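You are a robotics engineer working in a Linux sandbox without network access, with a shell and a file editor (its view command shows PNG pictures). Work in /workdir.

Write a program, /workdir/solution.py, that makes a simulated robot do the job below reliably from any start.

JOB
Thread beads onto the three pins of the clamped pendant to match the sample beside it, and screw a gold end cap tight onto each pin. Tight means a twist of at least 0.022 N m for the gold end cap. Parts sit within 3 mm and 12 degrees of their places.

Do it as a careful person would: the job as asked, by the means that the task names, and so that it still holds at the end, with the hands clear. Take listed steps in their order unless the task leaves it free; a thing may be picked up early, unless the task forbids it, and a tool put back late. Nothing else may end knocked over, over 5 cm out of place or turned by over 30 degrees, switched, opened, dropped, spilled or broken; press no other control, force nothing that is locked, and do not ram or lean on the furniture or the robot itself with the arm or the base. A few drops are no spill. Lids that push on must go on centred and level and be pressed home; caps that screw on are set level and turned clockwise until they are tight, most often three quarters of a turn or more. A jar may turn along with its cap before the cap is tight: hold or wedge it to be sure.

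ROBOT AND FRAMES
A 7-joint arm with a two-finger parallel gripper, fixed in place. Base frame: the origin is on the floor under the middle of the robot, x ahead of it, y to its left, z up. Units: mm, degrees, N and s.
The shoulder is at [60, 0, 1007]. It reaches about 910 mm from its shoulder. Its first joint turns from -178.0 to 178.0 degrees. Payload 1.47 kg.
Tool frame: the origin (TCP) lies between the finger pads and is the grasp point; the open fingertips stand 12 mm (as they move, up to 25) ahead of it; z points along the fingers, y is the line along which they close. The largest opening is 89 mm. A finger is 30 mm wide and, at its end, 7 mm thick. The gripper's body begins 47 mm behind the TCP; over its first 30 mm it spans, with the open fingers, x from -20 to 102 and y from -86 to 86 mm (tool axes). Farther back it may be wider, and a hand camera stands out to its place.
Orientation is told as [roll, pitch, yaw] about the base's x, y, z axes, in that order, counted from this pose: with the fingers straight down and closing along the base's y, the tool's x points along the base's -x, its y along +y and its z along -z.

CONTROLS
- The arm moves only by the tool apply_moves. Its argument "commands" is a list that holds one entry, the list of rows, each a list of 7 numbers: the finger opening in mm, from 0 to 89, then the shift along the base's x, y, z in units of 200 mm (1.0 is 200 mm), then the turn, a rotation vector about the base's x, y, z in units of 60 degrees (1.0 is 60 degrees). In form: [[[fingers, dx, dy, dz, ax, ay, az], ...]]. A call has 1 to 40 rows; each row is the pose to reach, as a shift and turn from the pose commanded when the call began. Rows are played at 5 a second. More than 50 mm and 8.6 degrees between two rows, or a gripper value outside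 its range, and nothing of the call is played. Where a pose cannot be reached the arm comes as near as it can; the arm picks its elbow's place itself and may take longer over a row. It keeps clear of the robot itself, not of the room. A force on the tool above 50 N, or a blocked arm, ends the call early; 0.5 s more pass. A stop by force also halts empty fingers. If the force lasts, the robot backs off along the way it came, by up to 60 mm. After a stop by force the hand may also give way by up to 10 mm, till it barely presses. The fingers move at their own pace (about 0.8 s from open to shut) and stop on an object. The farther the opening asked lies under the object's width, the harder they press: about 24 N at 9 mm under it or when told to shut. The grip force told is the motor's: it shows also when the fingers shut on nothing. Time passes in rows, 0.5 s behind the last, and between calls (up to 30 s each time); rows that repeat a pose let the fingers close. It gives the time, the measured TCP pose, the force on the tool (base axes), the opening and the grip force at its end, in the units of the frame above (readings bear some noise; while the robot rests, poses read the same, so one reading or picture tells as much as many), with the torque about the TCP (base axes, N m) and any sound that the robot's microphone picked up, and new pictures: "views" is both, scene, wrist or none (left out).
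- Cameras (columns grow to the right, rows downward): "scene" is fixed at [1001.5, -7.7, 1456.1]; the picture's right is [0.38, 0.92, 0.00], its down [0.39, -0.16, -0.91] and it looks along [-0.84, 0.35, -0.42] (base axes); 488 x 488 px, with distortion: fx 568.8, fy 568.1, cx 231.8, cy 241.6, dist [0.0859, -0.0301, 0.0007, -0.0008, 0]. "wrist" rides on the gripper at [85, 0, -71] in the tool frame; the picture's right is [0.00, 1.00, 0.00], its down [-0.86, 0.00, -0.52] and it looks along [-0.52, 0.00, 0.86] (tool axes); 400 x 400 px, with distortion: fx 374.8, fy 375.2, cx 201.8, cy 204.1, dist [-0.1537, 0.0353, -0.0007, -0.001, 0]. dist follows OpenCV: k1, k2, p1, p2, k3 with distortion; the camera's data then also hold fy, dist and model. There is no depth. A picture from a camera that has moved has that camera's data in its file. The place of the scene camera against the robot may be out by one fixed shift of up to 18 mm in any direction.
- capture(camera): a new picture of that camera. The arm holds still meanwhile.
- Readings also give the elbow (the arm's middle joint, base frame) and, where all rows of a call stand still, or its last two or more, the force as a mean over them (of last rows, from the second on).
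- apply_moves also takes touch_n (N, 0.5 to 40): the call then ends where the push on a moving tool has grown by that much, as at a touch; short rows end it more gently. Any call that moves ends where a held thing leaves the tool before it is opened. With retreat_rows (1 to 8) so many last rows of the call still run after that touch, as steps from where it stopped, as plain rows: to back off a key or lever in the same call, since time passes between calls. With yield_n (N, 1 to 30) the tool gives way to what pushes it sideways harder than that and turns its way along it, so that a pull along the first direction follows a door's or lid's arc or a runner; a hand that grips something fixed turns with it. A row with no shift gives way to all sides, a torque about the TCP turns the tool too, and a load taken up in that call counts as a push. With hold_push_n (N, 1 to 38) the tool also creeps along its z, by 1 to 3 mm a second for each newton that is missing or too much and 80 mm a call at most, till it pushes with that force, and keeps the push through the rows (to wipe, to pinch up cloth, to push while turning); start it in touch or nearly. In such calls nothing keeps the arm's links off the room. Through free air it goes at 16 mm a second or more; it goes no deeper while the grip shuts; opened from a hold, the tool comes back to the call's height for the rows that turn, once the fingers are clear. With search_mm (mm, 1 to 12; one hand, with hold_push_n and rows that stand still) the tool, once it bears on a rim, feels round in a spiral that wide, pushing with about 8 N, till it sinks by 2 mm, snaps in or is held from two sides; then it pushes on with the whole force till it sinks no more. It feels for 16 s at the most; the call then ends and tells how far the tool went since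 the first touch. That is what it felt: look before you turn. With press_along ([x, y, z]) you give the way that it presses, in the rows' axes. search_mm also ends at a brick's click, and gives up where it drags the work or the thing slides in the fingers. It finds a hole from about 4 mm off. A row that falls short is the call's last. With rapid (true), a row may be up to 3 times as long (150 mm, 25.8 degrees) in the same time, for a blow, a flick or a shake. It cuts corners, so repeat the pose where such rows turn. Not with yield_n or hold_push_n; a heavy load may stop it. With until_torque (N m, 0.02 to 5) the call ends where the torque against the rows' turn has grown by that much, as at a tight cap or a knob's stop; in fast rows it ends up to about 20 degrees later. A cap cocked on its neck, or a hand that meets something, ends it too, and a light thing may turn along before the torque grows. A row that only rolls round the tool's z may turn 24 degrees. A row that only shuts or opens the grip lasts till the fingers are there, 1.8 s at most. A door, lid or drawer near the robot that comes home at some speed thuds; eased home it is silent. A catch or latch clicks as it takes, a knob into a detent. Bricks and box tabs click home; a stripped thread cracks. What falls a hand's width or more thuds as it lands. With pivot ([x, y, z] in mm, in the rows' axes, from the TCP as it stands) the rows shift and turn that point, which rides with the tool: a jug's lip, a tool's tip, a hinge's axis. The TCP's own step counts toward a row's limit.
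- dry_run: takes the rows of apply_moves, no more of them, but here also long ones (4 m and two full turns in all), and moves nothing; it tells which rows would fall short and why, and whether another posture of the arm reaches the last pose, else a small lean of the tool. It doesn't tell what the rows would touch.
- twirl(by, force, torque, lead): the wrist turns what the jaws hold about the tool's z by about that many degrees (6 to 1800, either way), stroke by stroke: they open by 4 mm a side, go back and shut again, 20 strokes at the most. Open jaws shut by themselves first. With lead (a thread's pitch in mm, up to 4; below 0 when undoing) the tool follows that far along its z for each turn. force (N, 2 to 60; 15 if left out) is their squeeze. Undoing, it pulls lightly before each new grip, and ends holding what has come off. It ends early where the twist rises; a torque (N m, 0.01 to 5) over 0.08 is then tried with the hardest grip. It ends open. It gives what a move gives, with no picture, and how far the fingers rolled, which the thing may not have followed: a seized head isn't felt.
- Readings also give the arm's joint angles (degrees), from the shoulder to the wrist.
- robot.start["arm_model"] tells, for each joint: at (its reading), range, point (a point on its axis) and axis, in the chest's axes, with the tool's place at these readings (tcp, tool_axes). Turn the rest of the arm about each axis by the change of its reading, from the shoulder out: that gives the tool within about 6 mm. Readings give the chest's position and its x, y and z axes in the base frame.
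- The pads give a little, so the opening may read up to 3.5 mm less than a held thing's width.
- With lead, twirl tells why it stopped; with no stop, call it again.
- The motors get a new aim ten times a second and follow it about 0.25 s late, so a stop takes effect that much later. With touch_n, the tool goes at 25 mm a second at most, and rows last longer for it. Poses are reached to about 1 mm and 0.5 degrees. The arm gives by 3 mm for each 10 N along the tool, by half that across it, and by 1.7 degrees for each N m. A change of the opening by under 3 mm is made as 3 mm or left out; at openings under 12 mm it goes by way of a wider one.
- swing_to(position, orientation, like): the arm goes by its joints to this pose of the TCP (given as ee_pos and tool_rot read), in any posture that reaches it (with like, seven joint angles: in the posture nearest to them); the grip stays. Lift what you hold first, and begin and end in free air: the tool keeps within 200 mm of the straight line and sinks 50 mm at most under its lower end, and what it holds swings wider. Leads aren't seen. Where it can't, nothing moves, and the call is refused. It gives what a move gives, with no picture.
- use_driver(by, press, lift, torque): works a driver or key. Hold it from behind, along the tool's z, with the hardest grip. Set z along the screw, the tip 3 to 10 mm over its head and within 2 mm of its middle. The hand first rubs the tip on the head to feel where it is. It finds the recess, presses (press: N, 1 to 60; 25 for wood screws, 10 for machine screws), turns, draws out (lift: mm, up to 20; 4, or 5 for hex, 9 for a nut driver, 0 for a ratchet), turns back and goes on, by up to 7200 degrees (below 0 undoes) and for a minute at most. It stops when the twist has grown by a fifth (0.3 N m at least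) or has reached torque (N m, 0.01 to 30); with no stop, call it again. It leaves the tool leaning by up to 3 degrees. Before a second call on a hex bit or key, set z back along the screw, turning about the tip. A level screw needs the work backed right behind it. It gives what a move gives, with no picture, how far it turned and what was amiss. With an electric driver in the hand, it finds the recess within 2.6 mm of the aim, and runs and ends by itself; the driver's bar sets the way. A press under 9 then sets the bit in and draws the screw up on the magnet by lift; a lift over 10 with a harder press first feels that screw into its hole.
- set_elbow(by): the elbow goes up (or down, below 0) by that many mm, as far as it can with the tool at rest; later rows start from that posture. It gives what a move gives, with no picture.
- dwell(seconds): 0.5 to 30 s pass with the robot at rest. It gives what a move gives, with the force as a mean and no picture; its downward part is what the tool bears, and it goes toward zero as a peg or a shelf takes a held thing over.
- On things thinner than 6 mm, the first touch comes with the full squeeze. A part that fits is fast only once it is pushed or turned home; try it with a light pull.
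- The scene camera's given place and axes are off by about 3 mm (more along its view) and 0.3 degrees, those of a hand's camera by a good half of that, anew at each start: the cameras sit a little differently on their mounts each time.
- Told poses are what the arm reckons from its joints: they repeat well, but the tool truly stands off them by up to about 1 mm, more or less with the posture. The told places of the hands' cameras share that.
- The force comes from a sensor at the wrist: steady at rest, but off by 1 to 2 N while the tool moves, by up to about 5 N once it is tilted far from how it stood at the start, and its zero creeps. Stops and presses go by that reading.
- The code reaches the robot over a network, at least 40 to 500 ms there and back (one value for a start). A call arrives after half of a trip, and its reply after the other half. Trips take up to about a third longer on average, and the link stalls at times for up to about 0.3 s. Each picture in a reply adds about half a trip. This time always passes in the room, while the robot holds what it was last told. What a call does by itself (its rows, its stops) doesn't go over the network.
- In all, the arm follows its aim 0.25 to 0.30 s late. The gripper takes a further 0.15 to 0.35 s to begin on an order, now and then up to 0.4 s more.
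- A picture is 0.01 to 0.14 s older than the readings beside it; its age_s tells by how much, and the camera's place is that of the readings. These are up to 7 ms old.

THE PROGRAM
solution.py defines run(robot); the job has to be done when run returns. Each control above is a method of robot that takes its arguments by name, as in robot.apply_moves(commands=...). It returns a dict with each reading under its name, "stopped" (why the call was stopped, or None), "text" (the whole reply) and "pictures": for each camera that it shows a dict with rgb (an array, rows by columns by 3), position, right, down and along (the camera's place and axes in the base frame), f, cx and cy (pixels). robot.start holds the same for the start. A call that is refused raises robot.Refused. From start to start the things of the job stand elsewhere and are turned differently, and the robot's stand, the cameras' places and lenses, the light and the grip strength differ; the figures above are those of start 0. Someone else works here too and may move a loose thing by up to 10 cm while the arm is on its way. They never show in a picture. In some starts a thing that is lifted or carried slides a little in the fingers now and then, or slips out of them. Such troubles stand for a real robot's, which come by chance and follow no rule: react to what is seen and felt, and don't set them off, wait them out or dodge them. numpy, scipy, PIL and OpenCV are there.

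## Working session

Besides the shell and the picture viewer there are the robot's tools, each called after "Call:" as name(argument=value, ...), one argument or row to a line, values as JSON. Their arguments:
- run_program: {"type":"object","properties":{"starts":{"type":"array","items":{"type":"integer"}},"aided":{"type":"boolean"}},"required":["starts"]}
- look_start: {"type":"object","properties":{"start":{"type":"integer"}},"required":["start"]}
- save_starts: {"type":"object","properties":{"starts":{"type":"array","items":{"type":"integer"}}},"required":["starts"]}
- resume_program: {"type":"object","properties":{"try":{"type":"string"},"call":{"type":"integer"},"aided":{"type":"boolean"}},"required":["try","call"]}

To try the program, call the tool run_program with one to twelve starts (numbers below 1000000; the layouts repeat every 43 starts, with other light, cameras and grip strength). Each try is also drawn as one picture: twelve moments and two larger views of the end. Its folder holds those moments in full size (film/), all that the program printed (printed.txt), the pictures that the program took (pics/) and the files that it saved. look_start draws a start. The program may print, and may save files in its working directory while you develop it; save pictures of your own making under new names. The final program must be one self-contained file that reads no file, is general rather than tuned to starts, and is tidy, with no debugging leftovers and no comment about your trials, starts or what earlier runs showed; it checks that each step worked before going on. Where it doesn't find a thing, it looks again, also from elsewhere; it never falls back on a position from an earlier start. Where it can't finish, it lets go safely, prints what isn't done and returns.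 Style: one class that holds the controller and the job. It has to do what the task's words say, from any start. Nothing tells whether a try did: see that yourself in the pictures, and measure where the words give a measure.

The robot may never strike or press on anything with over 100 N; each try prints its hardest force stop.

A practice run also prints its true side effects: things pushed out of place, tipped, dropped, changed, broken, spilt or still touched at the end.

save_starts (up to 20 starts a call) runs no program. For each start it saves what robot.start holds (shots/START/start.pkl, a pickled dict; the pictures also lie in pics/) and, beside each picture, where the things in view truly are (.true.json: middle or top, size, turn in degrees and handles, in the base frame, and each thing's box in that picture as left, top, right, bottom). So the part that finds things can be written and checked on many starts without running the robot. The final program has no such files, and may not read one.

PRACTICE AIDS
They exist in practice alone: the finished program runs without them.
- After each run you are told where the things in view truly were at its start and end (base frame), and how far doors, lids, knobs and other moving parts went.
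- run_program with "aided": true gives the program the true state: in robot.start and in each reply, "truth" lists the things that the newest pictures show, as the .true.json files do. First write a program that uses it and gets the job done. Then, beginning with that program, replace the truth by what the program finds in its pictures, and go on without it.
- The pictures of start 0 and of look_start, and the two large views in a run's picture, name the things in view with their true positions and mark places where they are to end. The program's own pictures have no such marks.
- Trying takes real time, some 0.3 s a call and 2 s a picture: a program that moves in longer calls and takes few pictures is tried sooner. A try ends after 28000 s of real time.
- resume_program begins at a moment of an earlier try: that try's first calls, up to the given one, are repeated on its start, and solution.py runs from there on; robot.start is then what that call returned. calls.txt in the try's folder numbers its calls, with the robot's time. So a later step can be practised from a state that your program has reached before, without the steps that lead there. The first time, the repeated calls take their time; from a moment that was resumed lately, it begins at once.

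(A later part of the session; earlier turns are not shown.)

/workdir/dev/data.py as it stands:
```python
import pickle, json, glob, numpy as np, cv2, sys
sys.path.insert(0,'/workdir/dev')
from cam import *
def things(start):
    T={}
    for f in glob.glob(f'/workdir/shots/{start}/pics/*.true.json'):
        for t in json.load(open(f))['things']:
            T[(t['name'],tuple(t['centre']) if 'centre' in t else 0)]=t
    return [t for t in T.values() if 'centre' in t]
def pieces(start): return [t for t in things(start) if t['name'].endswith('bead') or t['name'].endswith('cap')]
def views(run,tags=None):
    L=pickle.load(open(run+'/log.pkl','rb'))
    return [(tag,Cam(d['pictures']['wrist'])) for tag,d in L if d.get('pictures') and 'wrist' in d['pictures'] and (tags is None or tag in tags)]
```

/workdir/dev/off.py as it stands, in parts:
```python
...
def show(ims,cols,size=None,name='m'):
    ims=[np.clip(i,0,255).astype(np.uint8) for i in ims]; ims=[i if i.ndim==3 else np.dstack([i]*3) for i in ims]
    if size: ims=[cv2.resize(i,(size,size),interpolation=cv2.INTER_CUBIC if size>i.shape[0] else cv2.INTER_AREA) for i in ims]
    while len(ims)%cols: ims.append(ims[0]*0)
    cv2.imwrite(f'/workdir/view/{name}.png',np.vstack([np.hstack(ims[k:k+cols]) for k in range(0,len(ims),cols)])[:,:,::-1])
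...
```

Call:
run_program(
  starts=[278262,540836,421871,31219,509804,585475,234718,206159,372586,92644,468458,425448],
)

```text
start 278262: the program ran to its end; ended at 932 s after 442 calls; force stops 0; side effects: none; picture: runs/039_start278262/film.png
truly, at the start (base frame, mm): pink barrel bead middle [370.0, 343.0, 947.0], turned -20.0 degrees; teal cube bead middle [247.0, 416.0, 951.0], turned -135.0 degrees; white round bead middle [521.0, 434.0, 947.0], turned -41.0 degrees; silver ribbed bead middle [224.0, 490.0, 949.0], turned -74.0 degrees; purple hexagonal bead middle [561.0, 221.0, 951.0], turned -114.0 degrees; pink round bead middle [382.0, 455.0, 952.0], turned 91.0 degrees; blue barrel bead middle [482.0, 235.0, 952.0], turned -25.0 degrees; white cube bead middle [426.0, 437.0, 946.0], turned 67.0 degrees; pink barrel bead middle [321.0, 432.0, 952.0], turned -29.0 degrees; teal cube bead middle [351.0, 295.0, 946.0], turned 66.0 degrees; white round bead middle [299.0, 621.0, 947.0], turned -86.0 degrees; gold end cap middle [268.0, 493.0, 952.0], turned 110.0 degrees; gold end cap middle [646.0, 333.0, 947.0], turned 146.0 degrees; gold end cap middle [517.0, 270.0, 952.0], turned -45.0 degrees; pink cube bead middle [518.0, 200.0, 951.0], turned -25.0 degrees
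truly, at the end (base frame, mm): pink barrel bead middle [435.0, 360.0, 1017.0], turned -45.0 degrees; teal cube bead middle [388.0, 407.0, 1031.0], turned -180.0 degrees; white round bead middle [435.0, 360.0, 1045.0], turned -40.0 degrees; silver ribbed bead middle [411.0, 384.0, 1014.0], turned -71.0 degrees; purple hexagonal bead middle [412.0, 383.0, 1025.0], turned -60.0 degrees; pink round bead middle [412.0, 384.0, 1038.0], turned 98.0 degrees; blue barrel bead middle [411.0, 384.0, 1052.0], turned -24.0 degrees; white cube bead middle [411.0, 384.0, 1066.0], turned 90.0 degrees; pink barrel bead middle [387.0, 408.0, 1017.0], turned 92.0 degrees; teal cube bead middle [435.0, 360.0, 1031.0], turned 89.0 degrees; white round bead middle [388.0, 408.0, 1045.0], turned -24.0 degrees; gold end cap middle [387.0, 407.0, 1059.0], turned 113.0 degrees; gold end cap middle [411.0, 383.0, 1081.0], turned -180.0 degrees; gold end cap middle [435.0, 359.0, 1059.0], turned -57.0 degrees; purple round bead middle [517.0, 341.0, 952.0], turned -25.0 degrees; teal barrel bead middle [284.0, 400.0, 952.0], turned -29.0 degrees
truly, parts that move: bench scale tare button slides from 0 (shut) to 2 (open) mm: -0 at the start, -0 to -0 on the way, -0 at the end
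Done: all beads are threaded and the three end caps are tight.

start 540836: the program ran to its end; ended at 1003 s after 461 calls; force stops 0; side effects: none; picture: runs/039_start540836/film.png
truly, at the start (base frame, mm): pink barrel bead middle [386.0, 201.0, 952.0], turned -46.0 degrees; teal cube bead middle [124.0, 302.0, 947.0], turned 154.0 degrees; white round bead middle [459.0, 263.0, 947.0], turned -110.0 degrees; silver ribbed bead middle [129.0, 416.0, 949.0], turned -22.0 degrees; purple hexagonal bead middle [529.0, 165.0, 949.0], turned 94.0 degrees; pink round bead middle [358.0, 353.0, 947.0], turned -130.0 degrees; blue barrel bead middle [284.0, 180.0, 947.0], turned 132.0 degrees; white cube bead middle [303.0, 403.0, 946.0], turned -56.0 degrees; pink barrel bead middle [239.0, 222.0, 947.0], turned -107.0 degrees; teal cube bead middle [408.0, 147.0, 951.0], turned 156.0 degrees; white round bead middle [231.0, 485.0, 947.0], turned -9.0 degrees; gold end cap middle [180.0, 390.0, 952.0], turned -39.0 degrees; gold end cap middle [620.0, 151.0, 947.0], turned 27.0 degrees; gold end cap middle [442.0, 172.0, 952.0], turned -26.0 degrees; teal barrel bead middle [169.0, 312.0, 952.0], turned -22.0 degrees; flocked bead board middle [166.0, 382.0, 942.0], turned -42.0 degrees
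truly, at the end (base frame, mm): pink barrel bead middle [330.0, 254.0, 1017.0], turned -46.0 degrees; teal cube bead middle [282.0, 302.0, 1031.0], turned 180.0 degrees; white round bead middle [330.0, 253.0, 1045.0], turned -35.0 degrees; silver ribbed bead middle [306.0, 278.0, 1014.0], turned -23.0 degrees; purple hexagonal bead middle [305.0, 277.0, 1025.0], turned 119.0 degrees; pink round bead middle [306.0, 277.0, 1038.0], turned -101.0 degrees; blue barrel bead middle [306.0, 278.0, 1052.0], turned 132.0 degrees; white cube bead middle [306.0, 278.0, 1066.0], turned -89.0 degrees; pink barrel bead middle [282.0, 302.0, 1017.0], turned -137.0 degrees; teal cube bead middle [330.0, 253.0, 1031.0], turned 90.0 degrees; white round bead middle [281.0, 302.0, 1045.0], turned -9.0 degrees; gold end cap middle [329.0, 253.0, 1059.0], turned -39.0 degrees; gold end cap middle [305.0, 277.0, 1081.0], turned 113.0 degrees; gold end cap middle [281.0, 301.0, 1059.0], turned -25.0 degrees; purple round bead middle [419.0, 238.0, 952.0], turned -6.0 degrees; teal barrel bead middle [169.0, 312.0, 952.0], turned -22.0 degrees
truly, parts that move: bench scale tare button slides from 0 (shut) to 2 (open) mm: -0 at the start, -0 to -0 on the way, -0 at the end
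Done: all beads are threaded and the three end caps are tight.

start 421871: the program ran to its end; ended at 898 s after 412 calls; force stops 0; side effects: none; picture: runs/039_start421871/film.png
truly, at the start (base frame, mm): pink barrel bead middle [501.0, 67.0, 947.0], turned 166.0 degrees; teal cube bead middle [389.0, 310.0, 951.0], turned -146.0 degrees; white round bead middle [573.0, -42.0, 947.0], turned -49.0 degrees; silver ribbed bead middle [475.0, 342.0, 949.0], turned 31.0 degrees; purple hexagonal bead middle [459.0, -96.0, 951.0], turned 137.0 degrees; pink round bead middle [577.0, 176.0, 947.0], turned -110.0 degrees; blue barrel bead middle [395.0, -34.0, 952.0], turned -155.0 degrees; white cube bead middle [525.0, 176.0, 946.0], turned -118.0 degrees; pink barrel bead middle [499.0, 260.0, 952.0], turned 25.0 degrees; teal cube bead middle [380.0, 54.0, 951.0], turned 3.0 degrees; white round bead middle [508.0, 343.0, 952.0], turned -64.0 degrees; gold end cap middle [463.0, 288.0, 952.0], turned -84.0 degrees; gold end cap middle [564.0, -101.0, 947.0], turned -53.0 degrees; gold end cap middle [432.0, -35.0, 952.0], turned -171.0 degrees; sample pendant stand middle [431.0, -185.0, 1014.0], turned -78.0 degrees; pink cube bead middle [391.0, -67.0, 951.0], turned -75.0 degrees
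truly, at the end (base frame, mm): pink barrel bead middle [463.0, 96.0, 1017.0], turned 172.0 degrees; teal cube bead middle [462.0, 164.0, 1031.0], turned -136.0 degrees; white round bead middle [462.0, 165.0, 1045.0], turned -49.0 degrees; silver ribbed bead middle [462.0, 130.0, 1014.0], turned 23.0 degrees; purple hexagonal bead middle [463.0, 130.0, 1025.0], turned 133.0 degrees; pink round bead middle [462.0, 130.0, 1038.0], turned -111.0 degrees; blue barrel bead middle [462.0, 131.0, 1052.0], turned -157.0 degrees; white cube bead middle [462.0, 130.0, 1066.0], turned -135.0 degrees; pink barrel bead middle [463.0, 164.0, 1017.0], turned 11.0 degrees; teal cube bead middle [462.0, 96.0, 1031.0], turned 45.0 degrees; white round bead middle [462.0, 96.0, 1045.0], turned -139.0 degrees; gold end cap middle [462.0, 96.0, 1059.0], turned -81.0 degrees; gold end cap middle [462.0, 130.0, 1081.0], turned -50.0 degrees; gold end cap middle [462.0, 164.0, 1059.0], turned -169.0 degrees; teal barrel bead middle [418.0, 233.0, 952.0], turned -64.0 degrees; purple round bead middle [500.0, 23.0, 952.0], turned -75.0 degrees
truly, parts that move: bench scale tare button slides from 0 (shut) to 2 (open) mm: -0 at the start, -0 to -0 on the way, -0 at the end
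Done: all beads are threaded and the three end caps are tight.

start 31219: the program ran to its end; ended at 903 s after 421 calls; force stops 0; side effects: none; picture: runs/039_start31219/film.png
truly, at the start (base frame, mm): pink barrel bead middle [237.0, 352.0, 947.0], turned -52.0 degrees; teal cube bead middle [153.0, 464.0, 951.0], turned 168.0 degrees; white round bead middle [493.0, 381.0, 947.0], turned 150.0 degrees; silver ribbed bead middle [155.0, 534.0, 949.0], turned 0.0 degrees; purple hexagonal bead middle [484.0, 220.0, 951.0], turned -74.0 degrees; pink round bead middle [312.0, 446.0, 947.0], turned -2.0 degrees; blue barrel bead middle [411.0, 235.0, 952.0], turned -25.0 degrees; white cube bead middle [209.0, 589.0, 951.0], turned -33.0 degrees; pink barrel bead middle [249.0, 500.0, 952.0], turned 0.0 degrees; teal cube bead middle [320.0, 261.0, 946.0], turned -39.0 degrees; white round bead middle [155.0, 583.0, 952.0], turned 48.0 degrees; gold end cap middle [202.0, 517.0, 952.0], turned -20.0 degrees; gold end cap middle [509.0, 142.0, 947.0], turned 141.0 degrees; gold end cap middle [458.0, 248.0, 952.0], turned 72.0 degrees; teal barrel bead middle [232.0, 453.0, 952.0], turned 0.0 degrees; flocked bead board middle [202.0, 517.0, 942.0], turned -20.0 degrees
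truly, at the end (base frame, mm): pink barrel bead middle [365.0, 359.0, 1017.0], turned -52.0 degrees; teal cube bead middle [316.0, 408.0, 1031.0], turned 91.0 degrees; white round bead middle [365.0, 360.0, 1045.0], turned 168.0 degrees; silver ribbed bead middle [341.0, 384.0, 1014.0], turned 0.0 degrees; purple hexagonal bead middle [342.0, 383.0, 1025.0], turned -58.0 degrees; pink round bead middle [340.0, 384.0, 1038.0], turned 1.0 degrees; blue barrel bead middle [341.0, 384.0, 1052.0], turned -24.0 degrees; white cube bead middle [341.0, 384.0, 1066.0], turned -89.0 degrees; pink barrel bead middle [316.0, 408.0, 1017.0], turned -25.0 degrees; teal cube bead middle [365.0, 360.0, 1031.0], turned 1.0 degrees; white round bead middle [317.0, 408.0, 1045.0], turned 49.0 degrees; gold end cap middle [317.0, 407.0, 1059.0], turned -32.0 degrees; gold end cap middle [341.0, 383.0, 1081.0], turned -142.0 degrees; gold end cap middle [365.0, 359.0, 1059.0], turned 73.0 degrees; purple round bead middle [447.0, 341.0, 952.0], turned -25.0 degrees; teal barrel bead middle [232.0, 453.0, 952.0], turned 0.0 degrees
truly, parts that move: bench scale tare button slides from 0 (shut) to 2 (open) mm: -0 at the start, -0 to -0 on the way, -0 at the end
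Done: all beads are threaded and the three end caps are tight.

start 509804: the program ran to its end; ended at 1111 s after 488 calls; force stops 0; side effects: none; picture: runs/039_start509804/film.png
truly, at the start (base frame, mm): pink barrel bead middle [258.0, 376.0, 952.0], turned -25.0 degrees; teal cube bead middle [-6.0, 501.0, 946.0], turned 125.0 degrees; white round bead middle [315.0, 481.0, 947.0], turned -66.0 degrees; silver ribbed bead middle [41.0, 626.0, 949.0], turned -153.0 degrees; purple hexagonal bead middle [344.0, 316.0, 951.0], turned 41.0 degrees; pink round bead middle [202.0, 630.0, 947.0], turned -27.0 degrees; blue barrel bead middle [257.0, 331.0, 952.0], turned 54.0 degrees; white cube bead middle [125.0, 653.0, 951.0], turned 6.0 degrees; pink barrel bead middle [86.0, 425.0, 947.0], turned 112.0 degrees; teal cube bead middle [181.0, 329.0, 947.0], turned 134.0 degrees; white round bead middle [91.0, 715.0, 947.0], turned -76.0 degrees; gold end cap middle [99.0, 593.0, 952.0], turned -34.0 degrees; gold end cap middle [447.0, 372.0, 947.0], turned -73.0 degrees; gold end cap middle [294.0, 341.0, 952.0], turned -45.0 degrees; pink cube bead middle [294.0, 270.0, 951.0], turned -25.0 degrees; flocked bead board middle [294.0, 341.0, 942.0], turned -45.0 degrees
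truly, at the end (base frame, mm): pink barrel bead middle [224.0, 431.0, 1017.0], turned -159.0 degrees; teal cube bead middle [176.0, 479.0, 1031.0], turned 179.0 degrees; white round bead middle [223.0, 431.0, 1045.0], turned -68.0 degrees; silver ribbed bead middle [200.0, 455.0, 1014.0], turned -156.0 degrees; purple hexagonal bead middle [200.0, 454.0, 1025.0], turned 59.0 degrees; pink round bead middle [199.0, 455.0, 1038.0], turned -21.0 degrees; blue barrel bead middle [199.0, 455.0, 1052.0], turned 55.0 degrees; white cube bead middle [199.0, 455.0, 1066.0], turned 89.0 degrees; pink barrel bead middle [175.0, 479.0, 1017.0], turned 112.0 degrees; teal cube bead middle [223.0, 430.0, 1031.0], turned 90.0 degrees; white round bead middle [175.0, 479.0, 1045.0], turned -71.0 degrees; gold end cap middle [175.0, 478.0, 1059.0], turned -34.0 degrees; gold end cap middle [199.0, 454.0, 1081.0], turned -159.0 degrees; gold end cap middle [223.0, 430.0, 1059.0], turned -60.0 degrees; purple round bead middle [294.0, 412.0, 952.0], turned -25.0 degrees; teal barrel bead middle [113.0, 524.0, 952.0], turned -14.0 degrees
truly, parts that move: bench scale tare button slides from 0 (shut) to 2 (open) mm: -0 at the start, -0 to -0 on the way, -0 at the end
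Done: all beads are threaded and the three end caps are tight.

start 585475: the program ran to its end; ended at 1195 s after 509 calls; force stops 0; side effects: none; picture: runs/039_start585475/film.png
truly, at the start (base frame, mm): pink barrel bead middle [350.0, 323.0, 952.0], turned 114.0 degrees; teal cube bead middle [85.0, 469.0, 951.0], turned -84.0 degrees; white round bead middle [405.0, 351.0, 952.0], turned -69.0 degrees; silver ribbed bead middle [196.0, 609.0, 944.0], turned 154.0 degrees; purple hexagonal bead middle [419.0, 267.0, 951.0], turned 88.0 degrees; pink round bead middle [296.0, 471.0, 947.0], turned 22.0 degrees; blue barrel bead middle [324.0, 203.0, 947.0], turned 110.0 degrees; white cube bead middle [188.0, 526.0, 951.0], turned -29.0 degrees; pink barrel bead middle [190.0, 429.0, 952.0], turned 1.0 degrees; teal cube bead middle [298.0, 284.0, 951.0], turned -22.0 degrees; white round bead middle [35.0, 591.0, 947.0], turned 54.0 degrees; gold end cap middle [127.0, 512.0, 952.0], turned -59.0 degrees; gold end cap middle [527.0, 292.0, 947.0], turned 167.0 degrees; gold end cap middle [391.0, 285.0, 952.0], turned 153.0 degrees; teal barrel bead middle [147.0, 422.0, 952.0], turned -29.0 degrees; flocked bead board middle [151.0, 493.0, 942.0], turned -49.0 degrees
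truly, at the end (base frame, mm): pink barrel bead middle [247.0, 408.0, 1017.0], turned 68.0 degrees; teal cube bead middle [246.0, 408.0, 1031.0], turned -89.0 degrees; white round bead middle [295.0, 360.0, 1045.0], turned -84.0 degrees; silver ribbed bead middle [270.0, 384.0, 1014.0], turned 11.0 degrees; purple hexagonal bead middle [270.0, 384.0, 1025.0], turned 62.0 degrees; pink round bead middle [270.0, 384.0, 1038.0], turned 68.0 degrees; blue barrel bead middle [270.0, 384.0, 1052.0], turned -155.0 degrees; white cube bead middle [271.0, 384.0, 1066.0], turned 1.0 degrees; pink barrel bead middle [295.0, 359.0, 1017.0], turned -58.0 degrees; teal cube bead middle [294.0, 360.0, 1031.0], turned -90.0 degrees; white round bead middle [246.0, 408.0, 1045.0], turned 68.0 degrees; gold end cap middle [246.0, 407.0, 1059.0], turned -63.0 degrees; gold end cap middle [270.0, 383.0, 1081.0], turned 169.0 degrees; gold end cap middle [294.0, 359.0, 1059.0], turned 170.0 degrees; purple round bead middle [364.0, 359.0, 952.0], turned -22.0 degrees; teal barrel bead middle [147.0, 422.0, 952.0], turned -29.0 degrees
truly, parts that move: bench scale tare button slides from 0 (shut) to 2 (open) mm: -0 at the start, -0 to -0 on the way, -0 at the end
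A pink barrel piece slipped out of the fingers.
A pink barrel piece slipped out of the fingers.
Done: all beads are threaded and the three end caps are tight.

start 234718: the program ran to its end; ended at 892 s after 422 calls; force stops 0; side effects: none; picture: runs/039_start234718/film.png
truly, at the start (base frame, mm): pink barrel bead middle [302.0, 285.0, 952.0], turned -23.0 degrees; teal cube bead middle [-2.0, 435.0, 951.0], turned -79.0 degrees; white round bead middle [478.0, 280.0, 947.0], turned 9.0 degrees; silver ribbed bead middle [41.0, 520.0, 949.0], turned 142.0 degrees; purple hexagonal bead middle [376.0, 103.0, 946.0], turned 19.0 degrees; pink round bead middle [333.0, 421.0, 947.0], turned -17.0 degrees; blue barrel bead middle [241.0, 209.0, 947.0], turned -121.0 degrees; white cube bead middle [192.0, 386.0, 946.0], turned -166.0 degrees; pink barrel bead middle [119.0, 456.0, 952.0], turned 81.0 degrees; teal cube bead middle [267.0, 249.0, 951.0], turned -23.0 degrees; white round bead middle [142.0, 553.0, 947.0], turned -88.0 degrees; gold end cap middle [75.0, 436.0, 952.0], turned 165.0 degrees; gold end cap middle [461.0, 207.0, 947.0], turned -46.0 degrees; gold end cap middle [316.0, 245.0, 952.0], turned 5.0 degrees; pink cube bead middle [340.0, 180.0, 951.0], turned -23.0 degrees; flocked bead board middle [338.0, 251.0, 942.0], turned -43.0 degrees
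truly, at the end (base frame, mm): pink barrel bead middle [259.0, 324.0, 1017.0], turned -43.0 degrees; teal cube bead middle [211.0, 373.0, 1031.0], turned -89.0 degrees; white round bead middle [210.0, 372.0, 1045.0], turned 9.0 degrees; silver ribbed bead middle [235.0, 349.0, 1014.0], turned 142.0 degrees; purple hexagonal bead middle [235.0, 349.0, 1025.0], turned 1.0 degrees; pink round bead middle [235.0, 349.0, 1038.0], turned -17.0 degrees; blue barrel bead middle [235.0, 349.0, 1052.0], turned -120.0 degrees; white cube bead middle [235.0, 348.0, 1066.0], turned -178.0 degrees; pink barrel bead middle [211.0, 372.0, 1017.0], turned 67.0 degrees; teal cube bead middle [259.0, 324.0, 1031.0], turned 1.0 degrees; white round bead middle [259.0, 325.0, 1045.0], turned -88.0 degrees; gold end cap middle [211.0, 372.0, 1059.0], turned 166.0 degrees; gold end cap middle [235.0, 348.0, 1081.0], turned -64.0 degrees; gold end cap middle [259.0, 324.0, 1059.0], turned -8.0 degrees; purple round bead middle [336.0, 322.0, 952.0], turned -23.0 degrees; flocked bead board middle [338.0, 251.0, 942.0], turned -43.0 degrees
truly, parts that move: bench scale tare button slides from 0 (shut) to 2 (open) mm: -0 at the start, -0 to -0 on the way, -0 at the end
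Done: all beads are threaded and the three end caps are tight.

start 206159: the program ran to its end; ended at 1004 s after 436 calls; force stops 0; side effects: none; picture: runs/039_start206159/film.png
truly, at the start (base frame, mm): pink barrel bead middle [554.0, 133.0, 947.0], turned -107.0 degrees; teal cube bead middle [447.0, 215.0, 946.0], turned 156.0 degrees; white round bead middle [600.0, -5.0, 947.0], turned 0.0 degrees; silver ribbed bead middle [626.0, 431.0, 944.0], turned 134.0 degrees; purple hexagonal bead middle [513.0, -58.0, 949.0], turned -148.0 degrees; pink round bead middle [557.0, 285.0, 952.0], turned -70.0 degrees; blue barrel bead middle [401.0, 30.0, 947.0], turned -72.0 degrees; white cube bead middle [620.0, 272.0, 946.0], turned -135.0 degrees; pink barrel bead middle [507.0, 285.0, 952.0], turned -70.0 degrees; teal cube bead middle [443.0, 78.0, 951.0], turned -74.0 degrees; white round bead middle [515.0, 479.0, 947.0], turned 116.0 degrees; gold end cap middle [507.0, 335.0, 952.0], turned -90.0 degrees; gold end cap middle [624.0, 90.0, 947.0], turned -176.0 degrees; gold end cap middle [457.0, 19.0, 952.0], turned 108.0 degrees; teal barrel bead middle [457.0, 285.0, 952.0], turned -70.0 degrees; flocked bead board middle [507.0, 335.0, 942.0], turned -90.0 degrees
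truly, at the end (base frame, mm): pink barrel bead middle [512.0, 146.0, 1017.0], turned -81.0 degrees; teal cube bead middle [513.0, 146.0, 1031.0], turned 136.0 degrees; white round bead middle [513.0, 214.0, 1045.0], turned 0.0 degrees; silver ribbed bead middle [513.0, 180.0, 1014.0], turned 141.0 degrees; purple hexagonal bead middle [513.0, 180.0, 1025.0], turned -44.0 degrees; pink round bead middle [513.0, 180.0, 1038.0], turned -56.0 degrees; blue barrel bead middle [511.0, 180.0, 1052.0], turned 23.0 degrees; white cube bead middle [513.0, 181.0, 1066.0], turned -134.0 degrees; pink barrel bead middle [512.0, 214.0, 1017.0], turned -69.0 degrees; teal cube bead middle [512.0, 215.0, 1031.0], turned -134.0 degrees; white round bead middle [513.0, 146.0, 1045.0], turned 130.0 degrees; gold end cap middle [512.0, 180.0, 1081.0], turned -90.0 degrees; gold end cap middle [512.0, 146.0, 1059.0], turned -172.0 degrees; gold end cap middle [512.0, 214.0, 1059.0], turned 109.0 degrees; purple round bead middle [543.0, 71.0, 952.0], turned -74.0 degrees; teal barrel bead middle [457.0, 285.0, 952.0], turned -70.0 degrees
truly, parts that move: bench scale tare button slides from 0 (shut) to 2 (open) mm: -0 at the start, -0 to -0 on the way, -0 at the end
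Done: all beads are threaded and the three end caps are tight.

start 372586: the program ran to its end; ended at 987 s after 439 calls; force stops 0; side effects: none; picture: runs/039_start372586/film.png
truly, at the start (base frame, mm): pink barrel bead middle [300.0, 416.0, 947.0], turned 154.0 degrees; teal cube bead middle [87.0, 431.0, 951.0], turned 11.0 degrees; white round bead middle [411.0, 235.0, 952.0], turned -25.0 degrees; silver ribbed bead middle [118.0, 535.0, 944.0], turned 87.0 degrees; purple hexagonal bead middle [411.0, 164.0, 951.0], turned -25.0 degrees; pink round bead middle [227.0, 286.0, 947.0], turned 104.0 degrees; blue barrel bead middle [327.0, 167.0, 952.0], turned -119.0 degrees; white cube bead middle [144.0, 488.0, 951.0], turned 76.0 degrees; pink barrel bead middle [192.0, 383.0, 952.0], turned -25.0 degrees; teal cube bead middle [294.0, 183.0, 951.0], turned -65.0 degrees; white round bead middle [75.0, 510.0, 947.0], turned 180.0 degrees; gold end cap middle [157.0, 419.0, 952.0], turned -45.0 degrees; gold end cap middle [445.0, 114.0, 947.0], turned 133.0 degrees; gold end cap middle [360.0, 202.0, 952.0], turned 73.0 degrees; teal barrel bead middle [157.0, 348.0, 952.0], turned -25.0 degrees; flocked bead board middle [157.0, 419.0, 942.0], turned -45.0 degrees
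truly, at the end (base frame, mm): pink barrel bead middle [247.0, 337.0, 1017.0], turned 155.0 degrees; teal cube bead middle [247.0, 337.0, 1031.0], turned 92.0 degrees; white round bead middle [294.0, 289.0, 1045.0], turned -114.0 degrees; silver ribbed bead middle [271.0, 313.0, 1014.0], turned 87.0 degrees; purple hexagonal bead middle [270.0, 313.0, 1025.0], turned 1.0 degrees; pink round bead middle [270.0, 313.0, 1038.0], turned 102.0 degrees; blue barrel bead middle [270.0, 313.0, 1052.0], turned -114.0 degrees; white cube bead middle [271.0, 313.0, 1066.0], turned 91.0 degrees; pink barrel bead middle [294.0, 289.0, 1017.0], turned 5.0 degrees; teal cube bead middle [294.0, 288.0, 1031.0], turned -87.0 degrees; white round bead middle [246.0, 338.0, 1045.0], turned 180.0 degrees; gold end cap middle [246.0, 337.0, 1059.0], turned -42.0 degrees; gold end cap middle [270.0, 313.0, 1081.0], turned 134.0 degrees; gold end cap middle [294.0, 289.0, 1059.0], turned 62.0 degrees; purple round bead middle [376.0, 270.0, 952.0], turned -25.0 degrees; teal barrel bead middle [157.0, 348.0, 952.0], turned -25.0 degrees
truly, parts that move: bench scale tare button slides from 0 (shut) to 2 (open) mm: -0 at the start, -0 to -0 on the way, -0 at the end
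Done: all beads are threaded and the three end caps are tight.

start 92644: the program ran to its end; ended at 78 s after 27 calls; force stops 0; side effects: none; picture: runs/039_start92644/film.png
truly, at the start (base frame, mm): pink barrel bead middle [435.0, 23.0, 951.0], turned -94.0 degrees; teal cube bead middle [306.0, 281.0, 946.0], turned -89.0 degrees; white round bead middle [508.0, -95.0, 947.0], turned -125.0 degrees; silver ribbed bead middle [319.0, 419.0, 944.0], turned 80.0 degrees; purple hexagonal bead middle [438.0, -86.0, 951.0], turned -40.0 degrees; pink round bead middle [489.0, 171.0, 947.0], turned -162.0 degrees; blue barrel bead middle [304.0, 49.0, 947.0], turned -48.0 degrees; white cube bead middle [512.0, 342.0, 946.0], turned -37.0 degrees; pink barrel bead middle [499.0, 104.0, 947.0], turned 170.0 degrees; teal cube bead middle [387.0, 48.0, 951.0], turned -128.0 degrees; white round bead middle [524.0, 392.0, 947.0], turned -7.0 degrees; gold end cap middle [393.0, 320.0, 952.0], turned 176.0 degrees; gold end cap middle [507.0, 10.0, 947.0], turned -28.0 degrees; gold end cap middle [449.0, -25.0, 952.0], turned -48.0 degrees; sample pendant stand middle [394.0, -163.0, 1014.0], turned -86.0 degrees; pink cube bead middle [382.0, -75.0, 951.0], turned -71.0 degrees
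truly, at the end (base frame, mm): pink barrel bead middle [435.0, 23.0, 951.0], turned -94.0 degrees; teal cube bead middle [306.0, 281.0, 946.0], turned -89.0 degrees; white round bead middle [508.0, -95.0, 947.0], turned -125.0 degrees; silver ribbed bead middle [319.0, 419.0, 944.0], turned 80.0 degrees; purple hexagonal bead middle [438.0, -86.0, 951.0], turned -40.0 degrees; pink round bead middle [489.0, 171.0, 947.0], turned -162.0 degrees; blue barrel bead middle [304.0, 49.0, 947.0], turned -48.0 degrees; white cube bead middle [512.0, 342.0, 946.0], turned -37.0 degrees; pink barrel bead middle [499.0, 104.0, 947.0], turned 170.0 degrees; teal cube bead middle [387.0, 48.0, 951.0], turned -128.0 degrees; white round bead middle [524.0, 392.0, 947.0], turned -7.0 degrees; gold end cap middle [393.0, 320.0, 952.0], turned 176.0 degrees; gold end cap middle [507.0, 10.0, 947.0], turned -28.0 degrees; gold end cap middle [449.0, -25.0, 952.0], turned -48.0 degrees; sample pendant stand middle [394.0, -163.0, 1014.0], turned -86.0 degrees; pink cube bead middle [382.0, -75.0, 951.0], turned -71.0 degrees
truly, parts that move: bench scale tare button slides from 0 (shut) to 2 (open) mm: -0 at the start, -0 to -0 on the way, -0 at the end
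Not finished: the pins could not be made out.

start 468458: the program ran to its end; ended at 1184 s after 449 calls; force stops 0; side effects: none; picture: runs/039_start468458/film.png
truly, at the start (base frame, mm): pink barrel bead middle [421.0, 452.0, 947.0], turned -42.0 degrees; teal cube bead middle [187.0, 452.0, 946.0], turned -91.0 degrees; white round bead middle [556.0, 412.0, 947.0], turned -133.0 degrees; silver ribbed bead middle [212.0, 622.0, 944.0], turned -42.0 degrees; purple hexagonal bead middle [517.0, 270.0, 951.0], turned -25.0 degrees; pink round bead middle [468.0, 454.0, 947.0], turned -26.0 degrees; blue barrel bead middle [462.0, 186.0, 947.0], turned -133.0 degrees; white cube bead middle [273.0, 592.0, 951.0], turned -18.0 degrees; pink barrel bead middle [315.0, 460.0, 952.0], turned -23.0 degrees; teal cube bead middle [408.0, 240.0, 946.0], turned 138.0 degrees; white round bead middle [167.0, 636.0, 947.0], turned -152.0 degrees; gold end cap middle [228.0, 508.0, 952.0], turned 77.0 degrees; gold end cap middle [630.0, 310.0, 947.0], turned 146.0 degrees; gold end cap middle [460.0, 299.0, 952.0], turned -176.0 degrees; pink cube bead middle [482.0, 235.0, 951.0], turned -25.0 degrees; sample pendant stand middle [573.0, 157.0, 1014.0], turned -42.0 degrees
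truly, at the end (base frame, mm): pink barrel bead middle [401.0, 395.0, 1017.0], turned -157.0 degrees; teal cube bead middle [400.0, 395.0, 1031.0], turned -178.0 degrees; white round bead middle [401.0, 395.0, 1045.0], turned 156.0 degrees; silver ribbed bead middle [377.0, 419.0, 1014.0], turned -42.0 degrees; purple hexagonal bead middle [376.0, 418.0, 1025.0], turned 0.0 degrees; pink round bead middle [376.0, 419.0, 1038.0], turned 34.0 degrees; blue barrel bead middle [376.0, 419.0, 1052.0], turned -133.0 degrees; white cube bead middle [377.0, 419.0, 1066.0], turned 1.0 degrees; pink barrel bead middle [352.0, 443.0, 1017.0], turned -29.0 degrees; teal cube bead middle [352.0, 442.0, 1031.0], turned -179.0 degrees; white round bead middle [352.0, 443.0, 1045.0], turned -76.0 degrees; gold end cap middle [352.0, 443.0, 1059.0], turned 80.0 degrees; gold end cap middle [376.0, 419.0, 1081.0], turned 146.0 degrees; gold end cap middle [400.0, 395.0, 1059.0], turned 178.0 degrees; teal barrel bead middle [280.0, 424.0, 952.0], turned -23.0 degrees; purple round bead middle [482.0, 376.0, 952.0], turned -25.0 degrees
truly, parts that move: bench scale tare button slides from 0 (shut) to 2 (open) mm: -0 at the start, -0 to -0 on the way, -0 at the end
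Done: all beads are threaded and the three end caps are tight.

start 425448: the program ran to its end; ended at 898 s after 419 calls; force stops 0; side effects: none; picture: runs/039_start425448/film.png
truly, at the start (base frame, mm): pink barrel bead middle [387.0, 464.0, 947.0], turned -54.0 degrees; teal cube bead middle [140.0, 489.0, 951.0], turned 174.0 degrees; white round bead middle [482.0, 328.0, 952.0], turned -100.0 degrees; silver ribbed bead middle [120.0, 535.0, 949.0], turned 167.0 degrees; purple hexagonal bead middle [447.0, 270.0, 951.0], turned -25.0 degrees; pink round bead middle [340.0, 566.0, 947.0], turned -42.0 degrees; blue barrel bead middle [342.0, 240.0, 947.0], turned -49.0 degrees; white cube bead middle [347.0, 517.0, 946.0], turned -22.0 degrees; pink barrel bead middle [359.0, 415.0, 947.0], turned -16.0 degrees; teal cube bead middle [220.0, 365.0, 946.0], turned -154.0 degrees; white round bead middle [225.0, 653.0, 947.0], turned 135.0 degrees; gold end cap middle [155.0, 527.0, 952.0], turned -39.0 degrees; gold end cap middle [554.0, 299.0, 947.0], turned 50.0 degrees; gold end cap middle [398.0, 336.0, 952.0], turned -99.0 degrees; pink cube bead middle [411.0, 235.0, 951.0], turned -25.0 degrees; flocked bead board middle [411.0, 306.0, 942.0], turned -45.0 degrees
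truly, at the end (base frame, mm): pink barrel bead middle [282.0, 443.0, 1017.0], turned 35.0 degrees; teal cube bead middle [329.0, 395.0, 1031.0], turned 179.0 degrees; white round bead middle [282.0, 443.0, 1045.0], turned -146.0 degrees; silver ribbed bead middle [305.0, 420.0, 1014.0], turned 156.0 degrees; purple hexagonal bead middle [306.0, 419.0, 1025.0], turned -61.0 degrees; pink round bead middle [305.0, 419.0, 1038.0], turned 32.0 degrees; blue barrel bead middle [306.0, 420.0, 1052.0], turned -65.0 degrees; white cube bead middle [306.0, 419.0, 1066.0], turned -1.0 degrees; pink barrel bead middle [329.0, 395.0, 1017.0], turned 57.0 degrees; teal cube bead middle [281.0, 443.0, 1031.0], turned -91.0 degrees; white round bead middle [330.0, 395.0, 1045.0], turned -157.0 degrees; gold end cap middle [281.0, 443.0, 1059.0], turned -39.0 degrees; gold end cap middle [305.0, 419.0, 1081.0], turned 50.0 degrees; gold end cap middle [329.0, 395.0, 1059.0], turned -67.0 degrees; purple round bead middle [411.0, 376.0, 952.0], turned -25.0 degrees; teal barrel bead middle [163.0, 456.0, 952.0], turned -19.0 degrees
truly, parts that move: bench scale tare button slides from 0 (shut) to 2 (open) mm: -0 at the start, -0 to -0 on the way, -0 at the end
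Done: all beads are threaded and the three end caps are tight.
```

```bash
cd /workdir; ls runs/039_start92644 runs/039_start92644/pics; cat runs/039_start92644/calls.txt | cut -c1-220; cat dev/r2.py; cat dev/off.py | head -60
```

```text
runs/039_start92644:
calls.txt
film
film.png
pics
printed.txt
solution.py

runs/039_start92644/pics:
000_scene.json
000_scene.png
000_wrist.json
000_wrist.png
002_wrist.json
002_wrist.png
004_wrist.json
004_wrist.png
005_wrist.json
005_wrist.png
008_wrist.json
008_wrist.png
009_wrist.json
009_wrist.png
010_wrist.json
010_wrist.png
013_wrist.json
013_wrist.png
015_wrist.json
015_wrist.png
016_wrist.json
016_wrist.png
017_wrist.json
017_wrist.png
019_wrist.json
019_wrist.png
020_wrist.json
020_wrist.png
022_wrist.json
022_wrist.png
023_wrist.json
023_wrist.png
028_wrist.json
028_wrist.png
029_wrist.json
029_wrist.png
033_wrist.json
033_wrist.png
035_wrist.json
035_wrist.png
036_wrist.json
036_wrist.png
1 4.0 s swing_to
2 6.1 s apply_moves
3 8.3 s apply_moves
4 10.4 s apply_moves
5 13.5 s swing_to
6 15.6 s apply_moves
7 17.7 s apply_moves
8 19.9 s apply_moves
9 23.8 s swing_to
10 25.9 s apply_moves
11 28.0 s apply_moves
12 30.2 s apply_moves
13 35.3 s apply_moves
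14 37.6 s apply_moves
15 42.1 s apply_moves
16 46.7 s apply_moves
17 48.9 s apply_moves
18 52.9 s apply_moves
19 56.1 s apply_moves
20 59.2 s apply_moves
21 61.4 s apply_moves
22 63.2 s apply_moves
23 66.3 s swing_to
24 69.2 s apply_moves
25 73.7 s apply_moves
26 75.9 s apply_moves
27 78.2 s apply_moves


def run(robot):
    import builtins
    j = PendantJob(Tap(robot))
    j.robot.job = j
    try: j.run()
    except KeyboardInterrupt: builtins.print('WATCHDOG')
    finally: builtins.print([l.strip() for l in open('calls.log') if l.startswith(('# Done', '# Not', '# Pin'))], j.reply['clock'])
# offline access to the program's class
import glob, pickle, sys, time, numpy as np, cv2
from data import things, pieces
src=''.join(open(f).read() for f in sorted(glob.glob('/workdir/src/*.py')))
exec(compile(src,'/workdir/dev/built.py','exec')); open('/workdir/dev/built.py','w').write(src)
np.set_printoptions(suppress=True,linewidth=170,precision=2)
def pose_of(d):
    R=Rotation.from_euler('xyz',d['tool_rot'],degrees=True).as_matrix()@np.diag([-1.,1,-1])
    return np.array([*d['ee_pos'],np.degrees(np.arctan2(R[0,1],-R[1,1])),np.degrees(np.arctan2(R[2,0],-R[2,2]))])
def blank():
    j=PendantJob.__new__(PendantJob); j.cast=np.zeros(2,np.float32); j.mount=np.zeros(6); j.bias=np.zeros(6); j.shoulder=np.array([60,0,1007.]); j.bench=942.; return j
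def load(j,run,tags=None):
    V=[];last=None
    for tag,d in pickle.load(open(run+'/log.pkl','rb')):
        if 'ee_pos' in d: last=d
        if d.get('pictures') and 'wrist' in d['pictures'] and (tags is None or tag in tags):
            v=j.add_view(d['pictures']['wrist'],pose_of(last),last['gripper_width']); v.tag=tag; V.append(v)
    return V
def show(ims,cols,size=None,name='m'):
    ims=[np.clip(i,0,255).astype(np.uint8) for i in ims]; ims=[i if i.ndim==3 else np.dstack([i]*3) for i in ims]
    if size: ims=[cv2.resize(i,(size,size),interpolation=cv2.INTER_CUBIC if size>i.shape[0] else cv2.INTER_AREA) for i in ims]
    while len(ims)%cols: ims.append(ims[0]*0)
    cv2.imwrite(f'/workdir/view/{name}.png',np.vstack([np.hstack(ims[k:k+cols]) for k in range(0,len(ims),cols)])[:,:,::-1])
class Nil:
    def keep(s,*a): pass
def records(run):
    f=open(run+'/views.pkl','rb'); out=[]
    while True:
        try: out.append(pickle.load(f))
        except EOFError: return out
_blank=blank
def blank():
    j=_blank(); j.robot=Nil(); j.fixtures=np.empty((0,3)); j.spots=[]; j.boards=[]; j.failed_grips=[]; j.blanks=[]; j.random=np.random.default_rng(0); return j
def mk(j,rs):
    V=[j.add_view(r['picture'],r['pose'],r['opening']) for r in rs]
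    for v,r in zip(V,rs): v.tag=r['tag']
    return V
import re, json, os
def setup(run):
    """Replays the set-up of a run offline; gives the job and the close-view pairs."""
    rs=records(run); j=blank(); log=open(run+'/calls.log').read()
    m=re.search(r'# clamp namespace\(match=\S+ turn=np.float64\((.*?)\), place=array\(\[(.*?)\]',log)
    j.clamp=SimpleNamespace(turn=float(m[1]),place=np.array(eval(m[2]),float)); j.bench=j.clamp.place[2]
    j.outward=j.azimuth(j.clamp.place)+j.wrap(j.clamp.turn+90-j.azimuth(j.clamp.place),180)
    j.balance_colours(mk(j,[r for r in rs if 'find_clamp' in r['tag']]))
    import io,contextlib
    with contextlib.redirect_stdout(io.StringIO()): j.fit_pins(mk(j,[r for r in rs if 'measure_pins' in r['tag']]))
    j.add_fixture(j.clamp,CLAMP_BLOCKS)
    m=re.findall(r'# sample namespace\(match=\S+ turn=np.float64\((.*?)\), place=array\(\[(.*?)\]',log)[-1]
    j.model=SimpleNamespace(turn=float(m[0]),place=np.array(eval(m[1]),float)); j.add_fixture(j.model,SAMPLE_BLOCKS)
    j.log=log; j.rs=rs
    return j
def pairs(j):
    out=[]
    for m in re.finditer(r'# spot (\w+) \[(.*?)\] (\S+)\n((?:(?!# spot).*\n)*)',j.log):
        ks=[int(k) for k in re.findall(r'# view (\d+)',m[4])]
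        if 'travel short' in m[4] or len(ks)<2: continue
        out.append((SimpleNamespace(colour=m[1],place=np.array(m[2].split(),float),strength=float(m[3])),ks[:2]))
    return out
def overlay(j,fit,view,size=160,half=16):
```

View /workdir/runs/039_start92644/film.png

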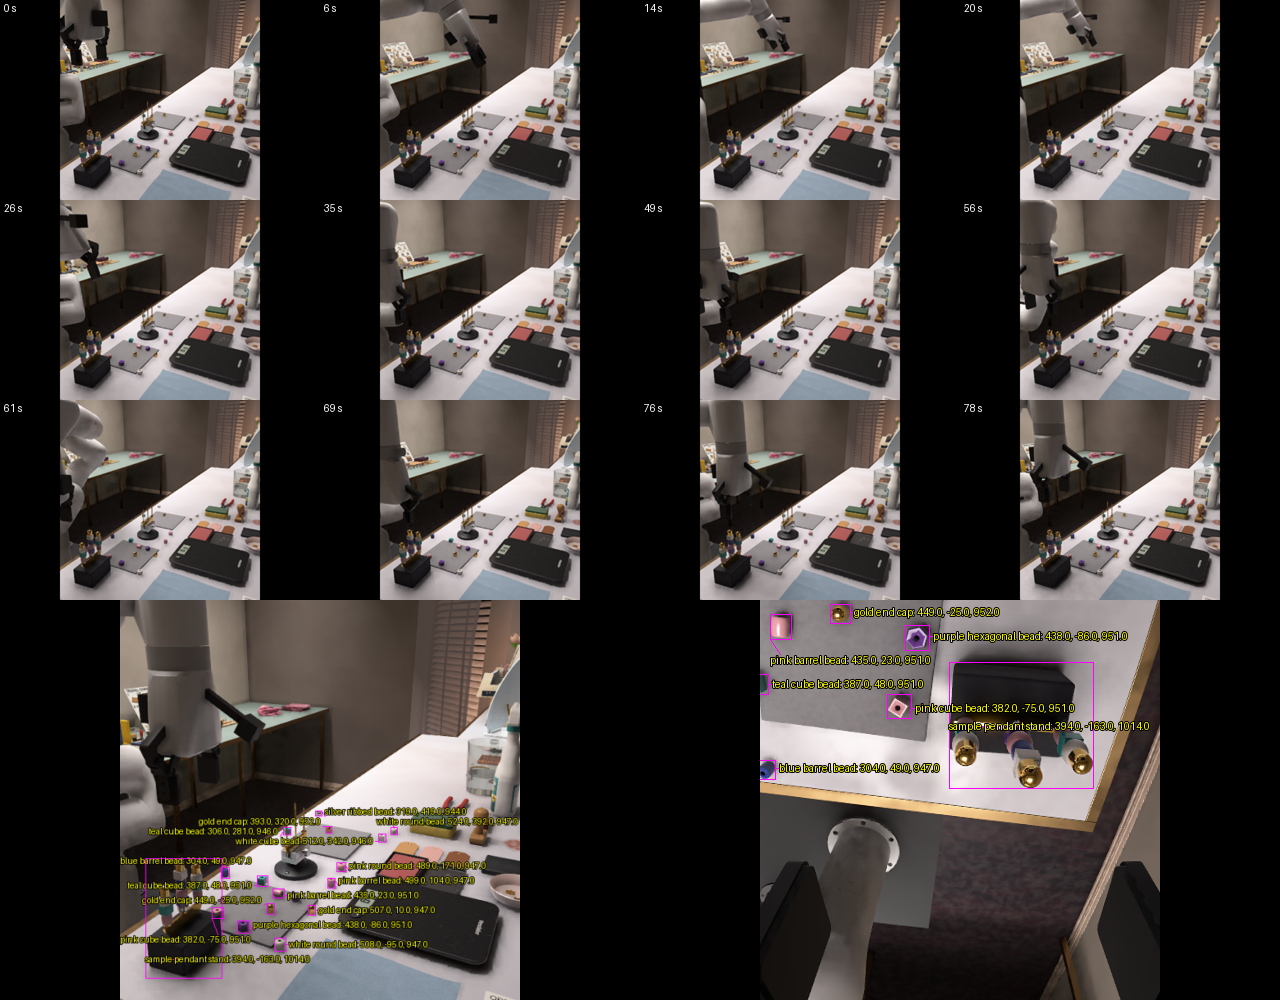

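```bash
cd /workdir/dev; cat ../runs/039_start92644/pics/002_wrist.json; cat > t50.py <<'EOF'
from off import *
from PIL import Image
run='/workdir/runs/039_start92644'
ims=[np.array(Image.open(f'{run}/pics/{k:03d}_wrist.png').convert('RGB')) for k in (2,4,5,8,9,10,13,15,16)]
show(ims,3)
EOF
python t50.py; cat hook.py | head -70
```

```text
{"position": [527.9, 79.7, 1357.3], "right": [0.408, -0.9129, 0.0028], "down": [-0.9129, -0.408, 0.0005], "along": [0.0006, -0.0028, -1.0], "f": 374.8, "cx": 201.8, "cy": 204.1, "fy": 375.2, "dist": [-0.1537, 0.0353, -0.0007, -0.001, 0], "model": "radial", "age_s": 0.046}

class Tap:
    """Development wrapper: keeps every picture and a short line for every call."""
    def __init__(s, robot):
        import pickle
        s.r, s.start, s.Refused, s.pics, s.tag, s.n = robot, robot.start, robot.Refused, [], '', 0
        s.truth, s.most, s.longest, s.t0 = None, 800, 1700, robot.start['clock']
        s.f = open('calls.log', 'w', buffering=1)
        s.pk = open('views.pkl', 'wb')
        np.set_printoptions(suppress=True, linewidth=200, precision=2)
        global print
        print = s.say
    def say(s, *a, end='\n'):
        s.f.write('# ' + ' '.join(str(x) for x in a) + end)
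    def keep(s, picture, pose, opening):
        import pickle, sys
        fr = sys._getframe(3); names = []
        if fr.f_code.co_name == 'look': fr = fr.f_back
        while fr and fr.f_code.co_name != 'run':
            names.append(fr.f_code.co_name); fr = fr.f_back
        pickle.dump(dict(picture=picture, pose=np.array(pose), opening=opening, tag=names, call=s.n, truth=s.truth, state=dict(bias=s.job.bias.copy(), mount=s.job.mount.copy(), cast=s.job.cast, bench=s.job.bench)), s.pk); s.pk.flush()
        s.pics.append(0); s.say('view', len(s.pics) - 1, names[:2])
    def __getattr__(s, name):
        def call(**kw):
            if s.n > s.most or s.job.reply['clock'] - s.t0 > s.longest: raise KeyboardInterrupt('watchdog')
            d = getattr(s.r, name)(**kw); s.n += 1
            o = {k: v for k, v in kw.items() if k not in ('commands', 'views')}
            if 'ee_pos' in d:
                extra = ' '.join(l for l in d['text'].split('\n') if ':' not in l or l.split(':')[0] not in ('clock','ee_pos','tool_rot','contact_force','wrist_torque','gripper_width','gripper_force','joint angles','elbow','chest position','chest axes'))
                if 'joints allow' in extra: extra = extra[:extra.index('joints allow')] + extra[extra.index('joints allow'):].partition(']')[2]
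                s.f.write(f"{s.n} {name[:5]} {len(kw['commands'][0]) if 'commands' in kw else ''} {o or ''} t={d['clock']} p={d['ee_pos']} r={d['tool_rot']} F={d['contact_force']} T={d['wrist_torque']} w={d['gripper_width']}/{d['gripper_force']} j={[round(x) for x in d['joint angles']]} e={round(d['elbow'][2])} {(d['stopped'] or '')[:90]} {extra.replace(d['stopped'] or '~', '')[:200]}\n")
                s.truth = d.get('truth') or s.truth
                for t in (d.get('truth') or []) if d.get('pictures') else []:
                    if 'centre' in t and t['name'].endswith(('bead', 'cap')):
                        R = (Rotation.from_euler('xyz', d['tool_rot'], degrees=True) * Rotation.from_quat([0, 1, 0, 0])).as_matrix()
                        l = (np.array(t['centre']) - d['ee_pos']) @ R
                        if np.linalg.norm(l[:2]) < 16: s.f.write(f"#T {t['name']} {t['centre']} local {l.round(1)} yaw {t['yaw']} tilt {t['tilt']}\n")
            else:
                s.f.write(f"{s.n} {name} {d.get('text','')[:300] if name!='capture' else ''}\n")
            return d
        return call
```

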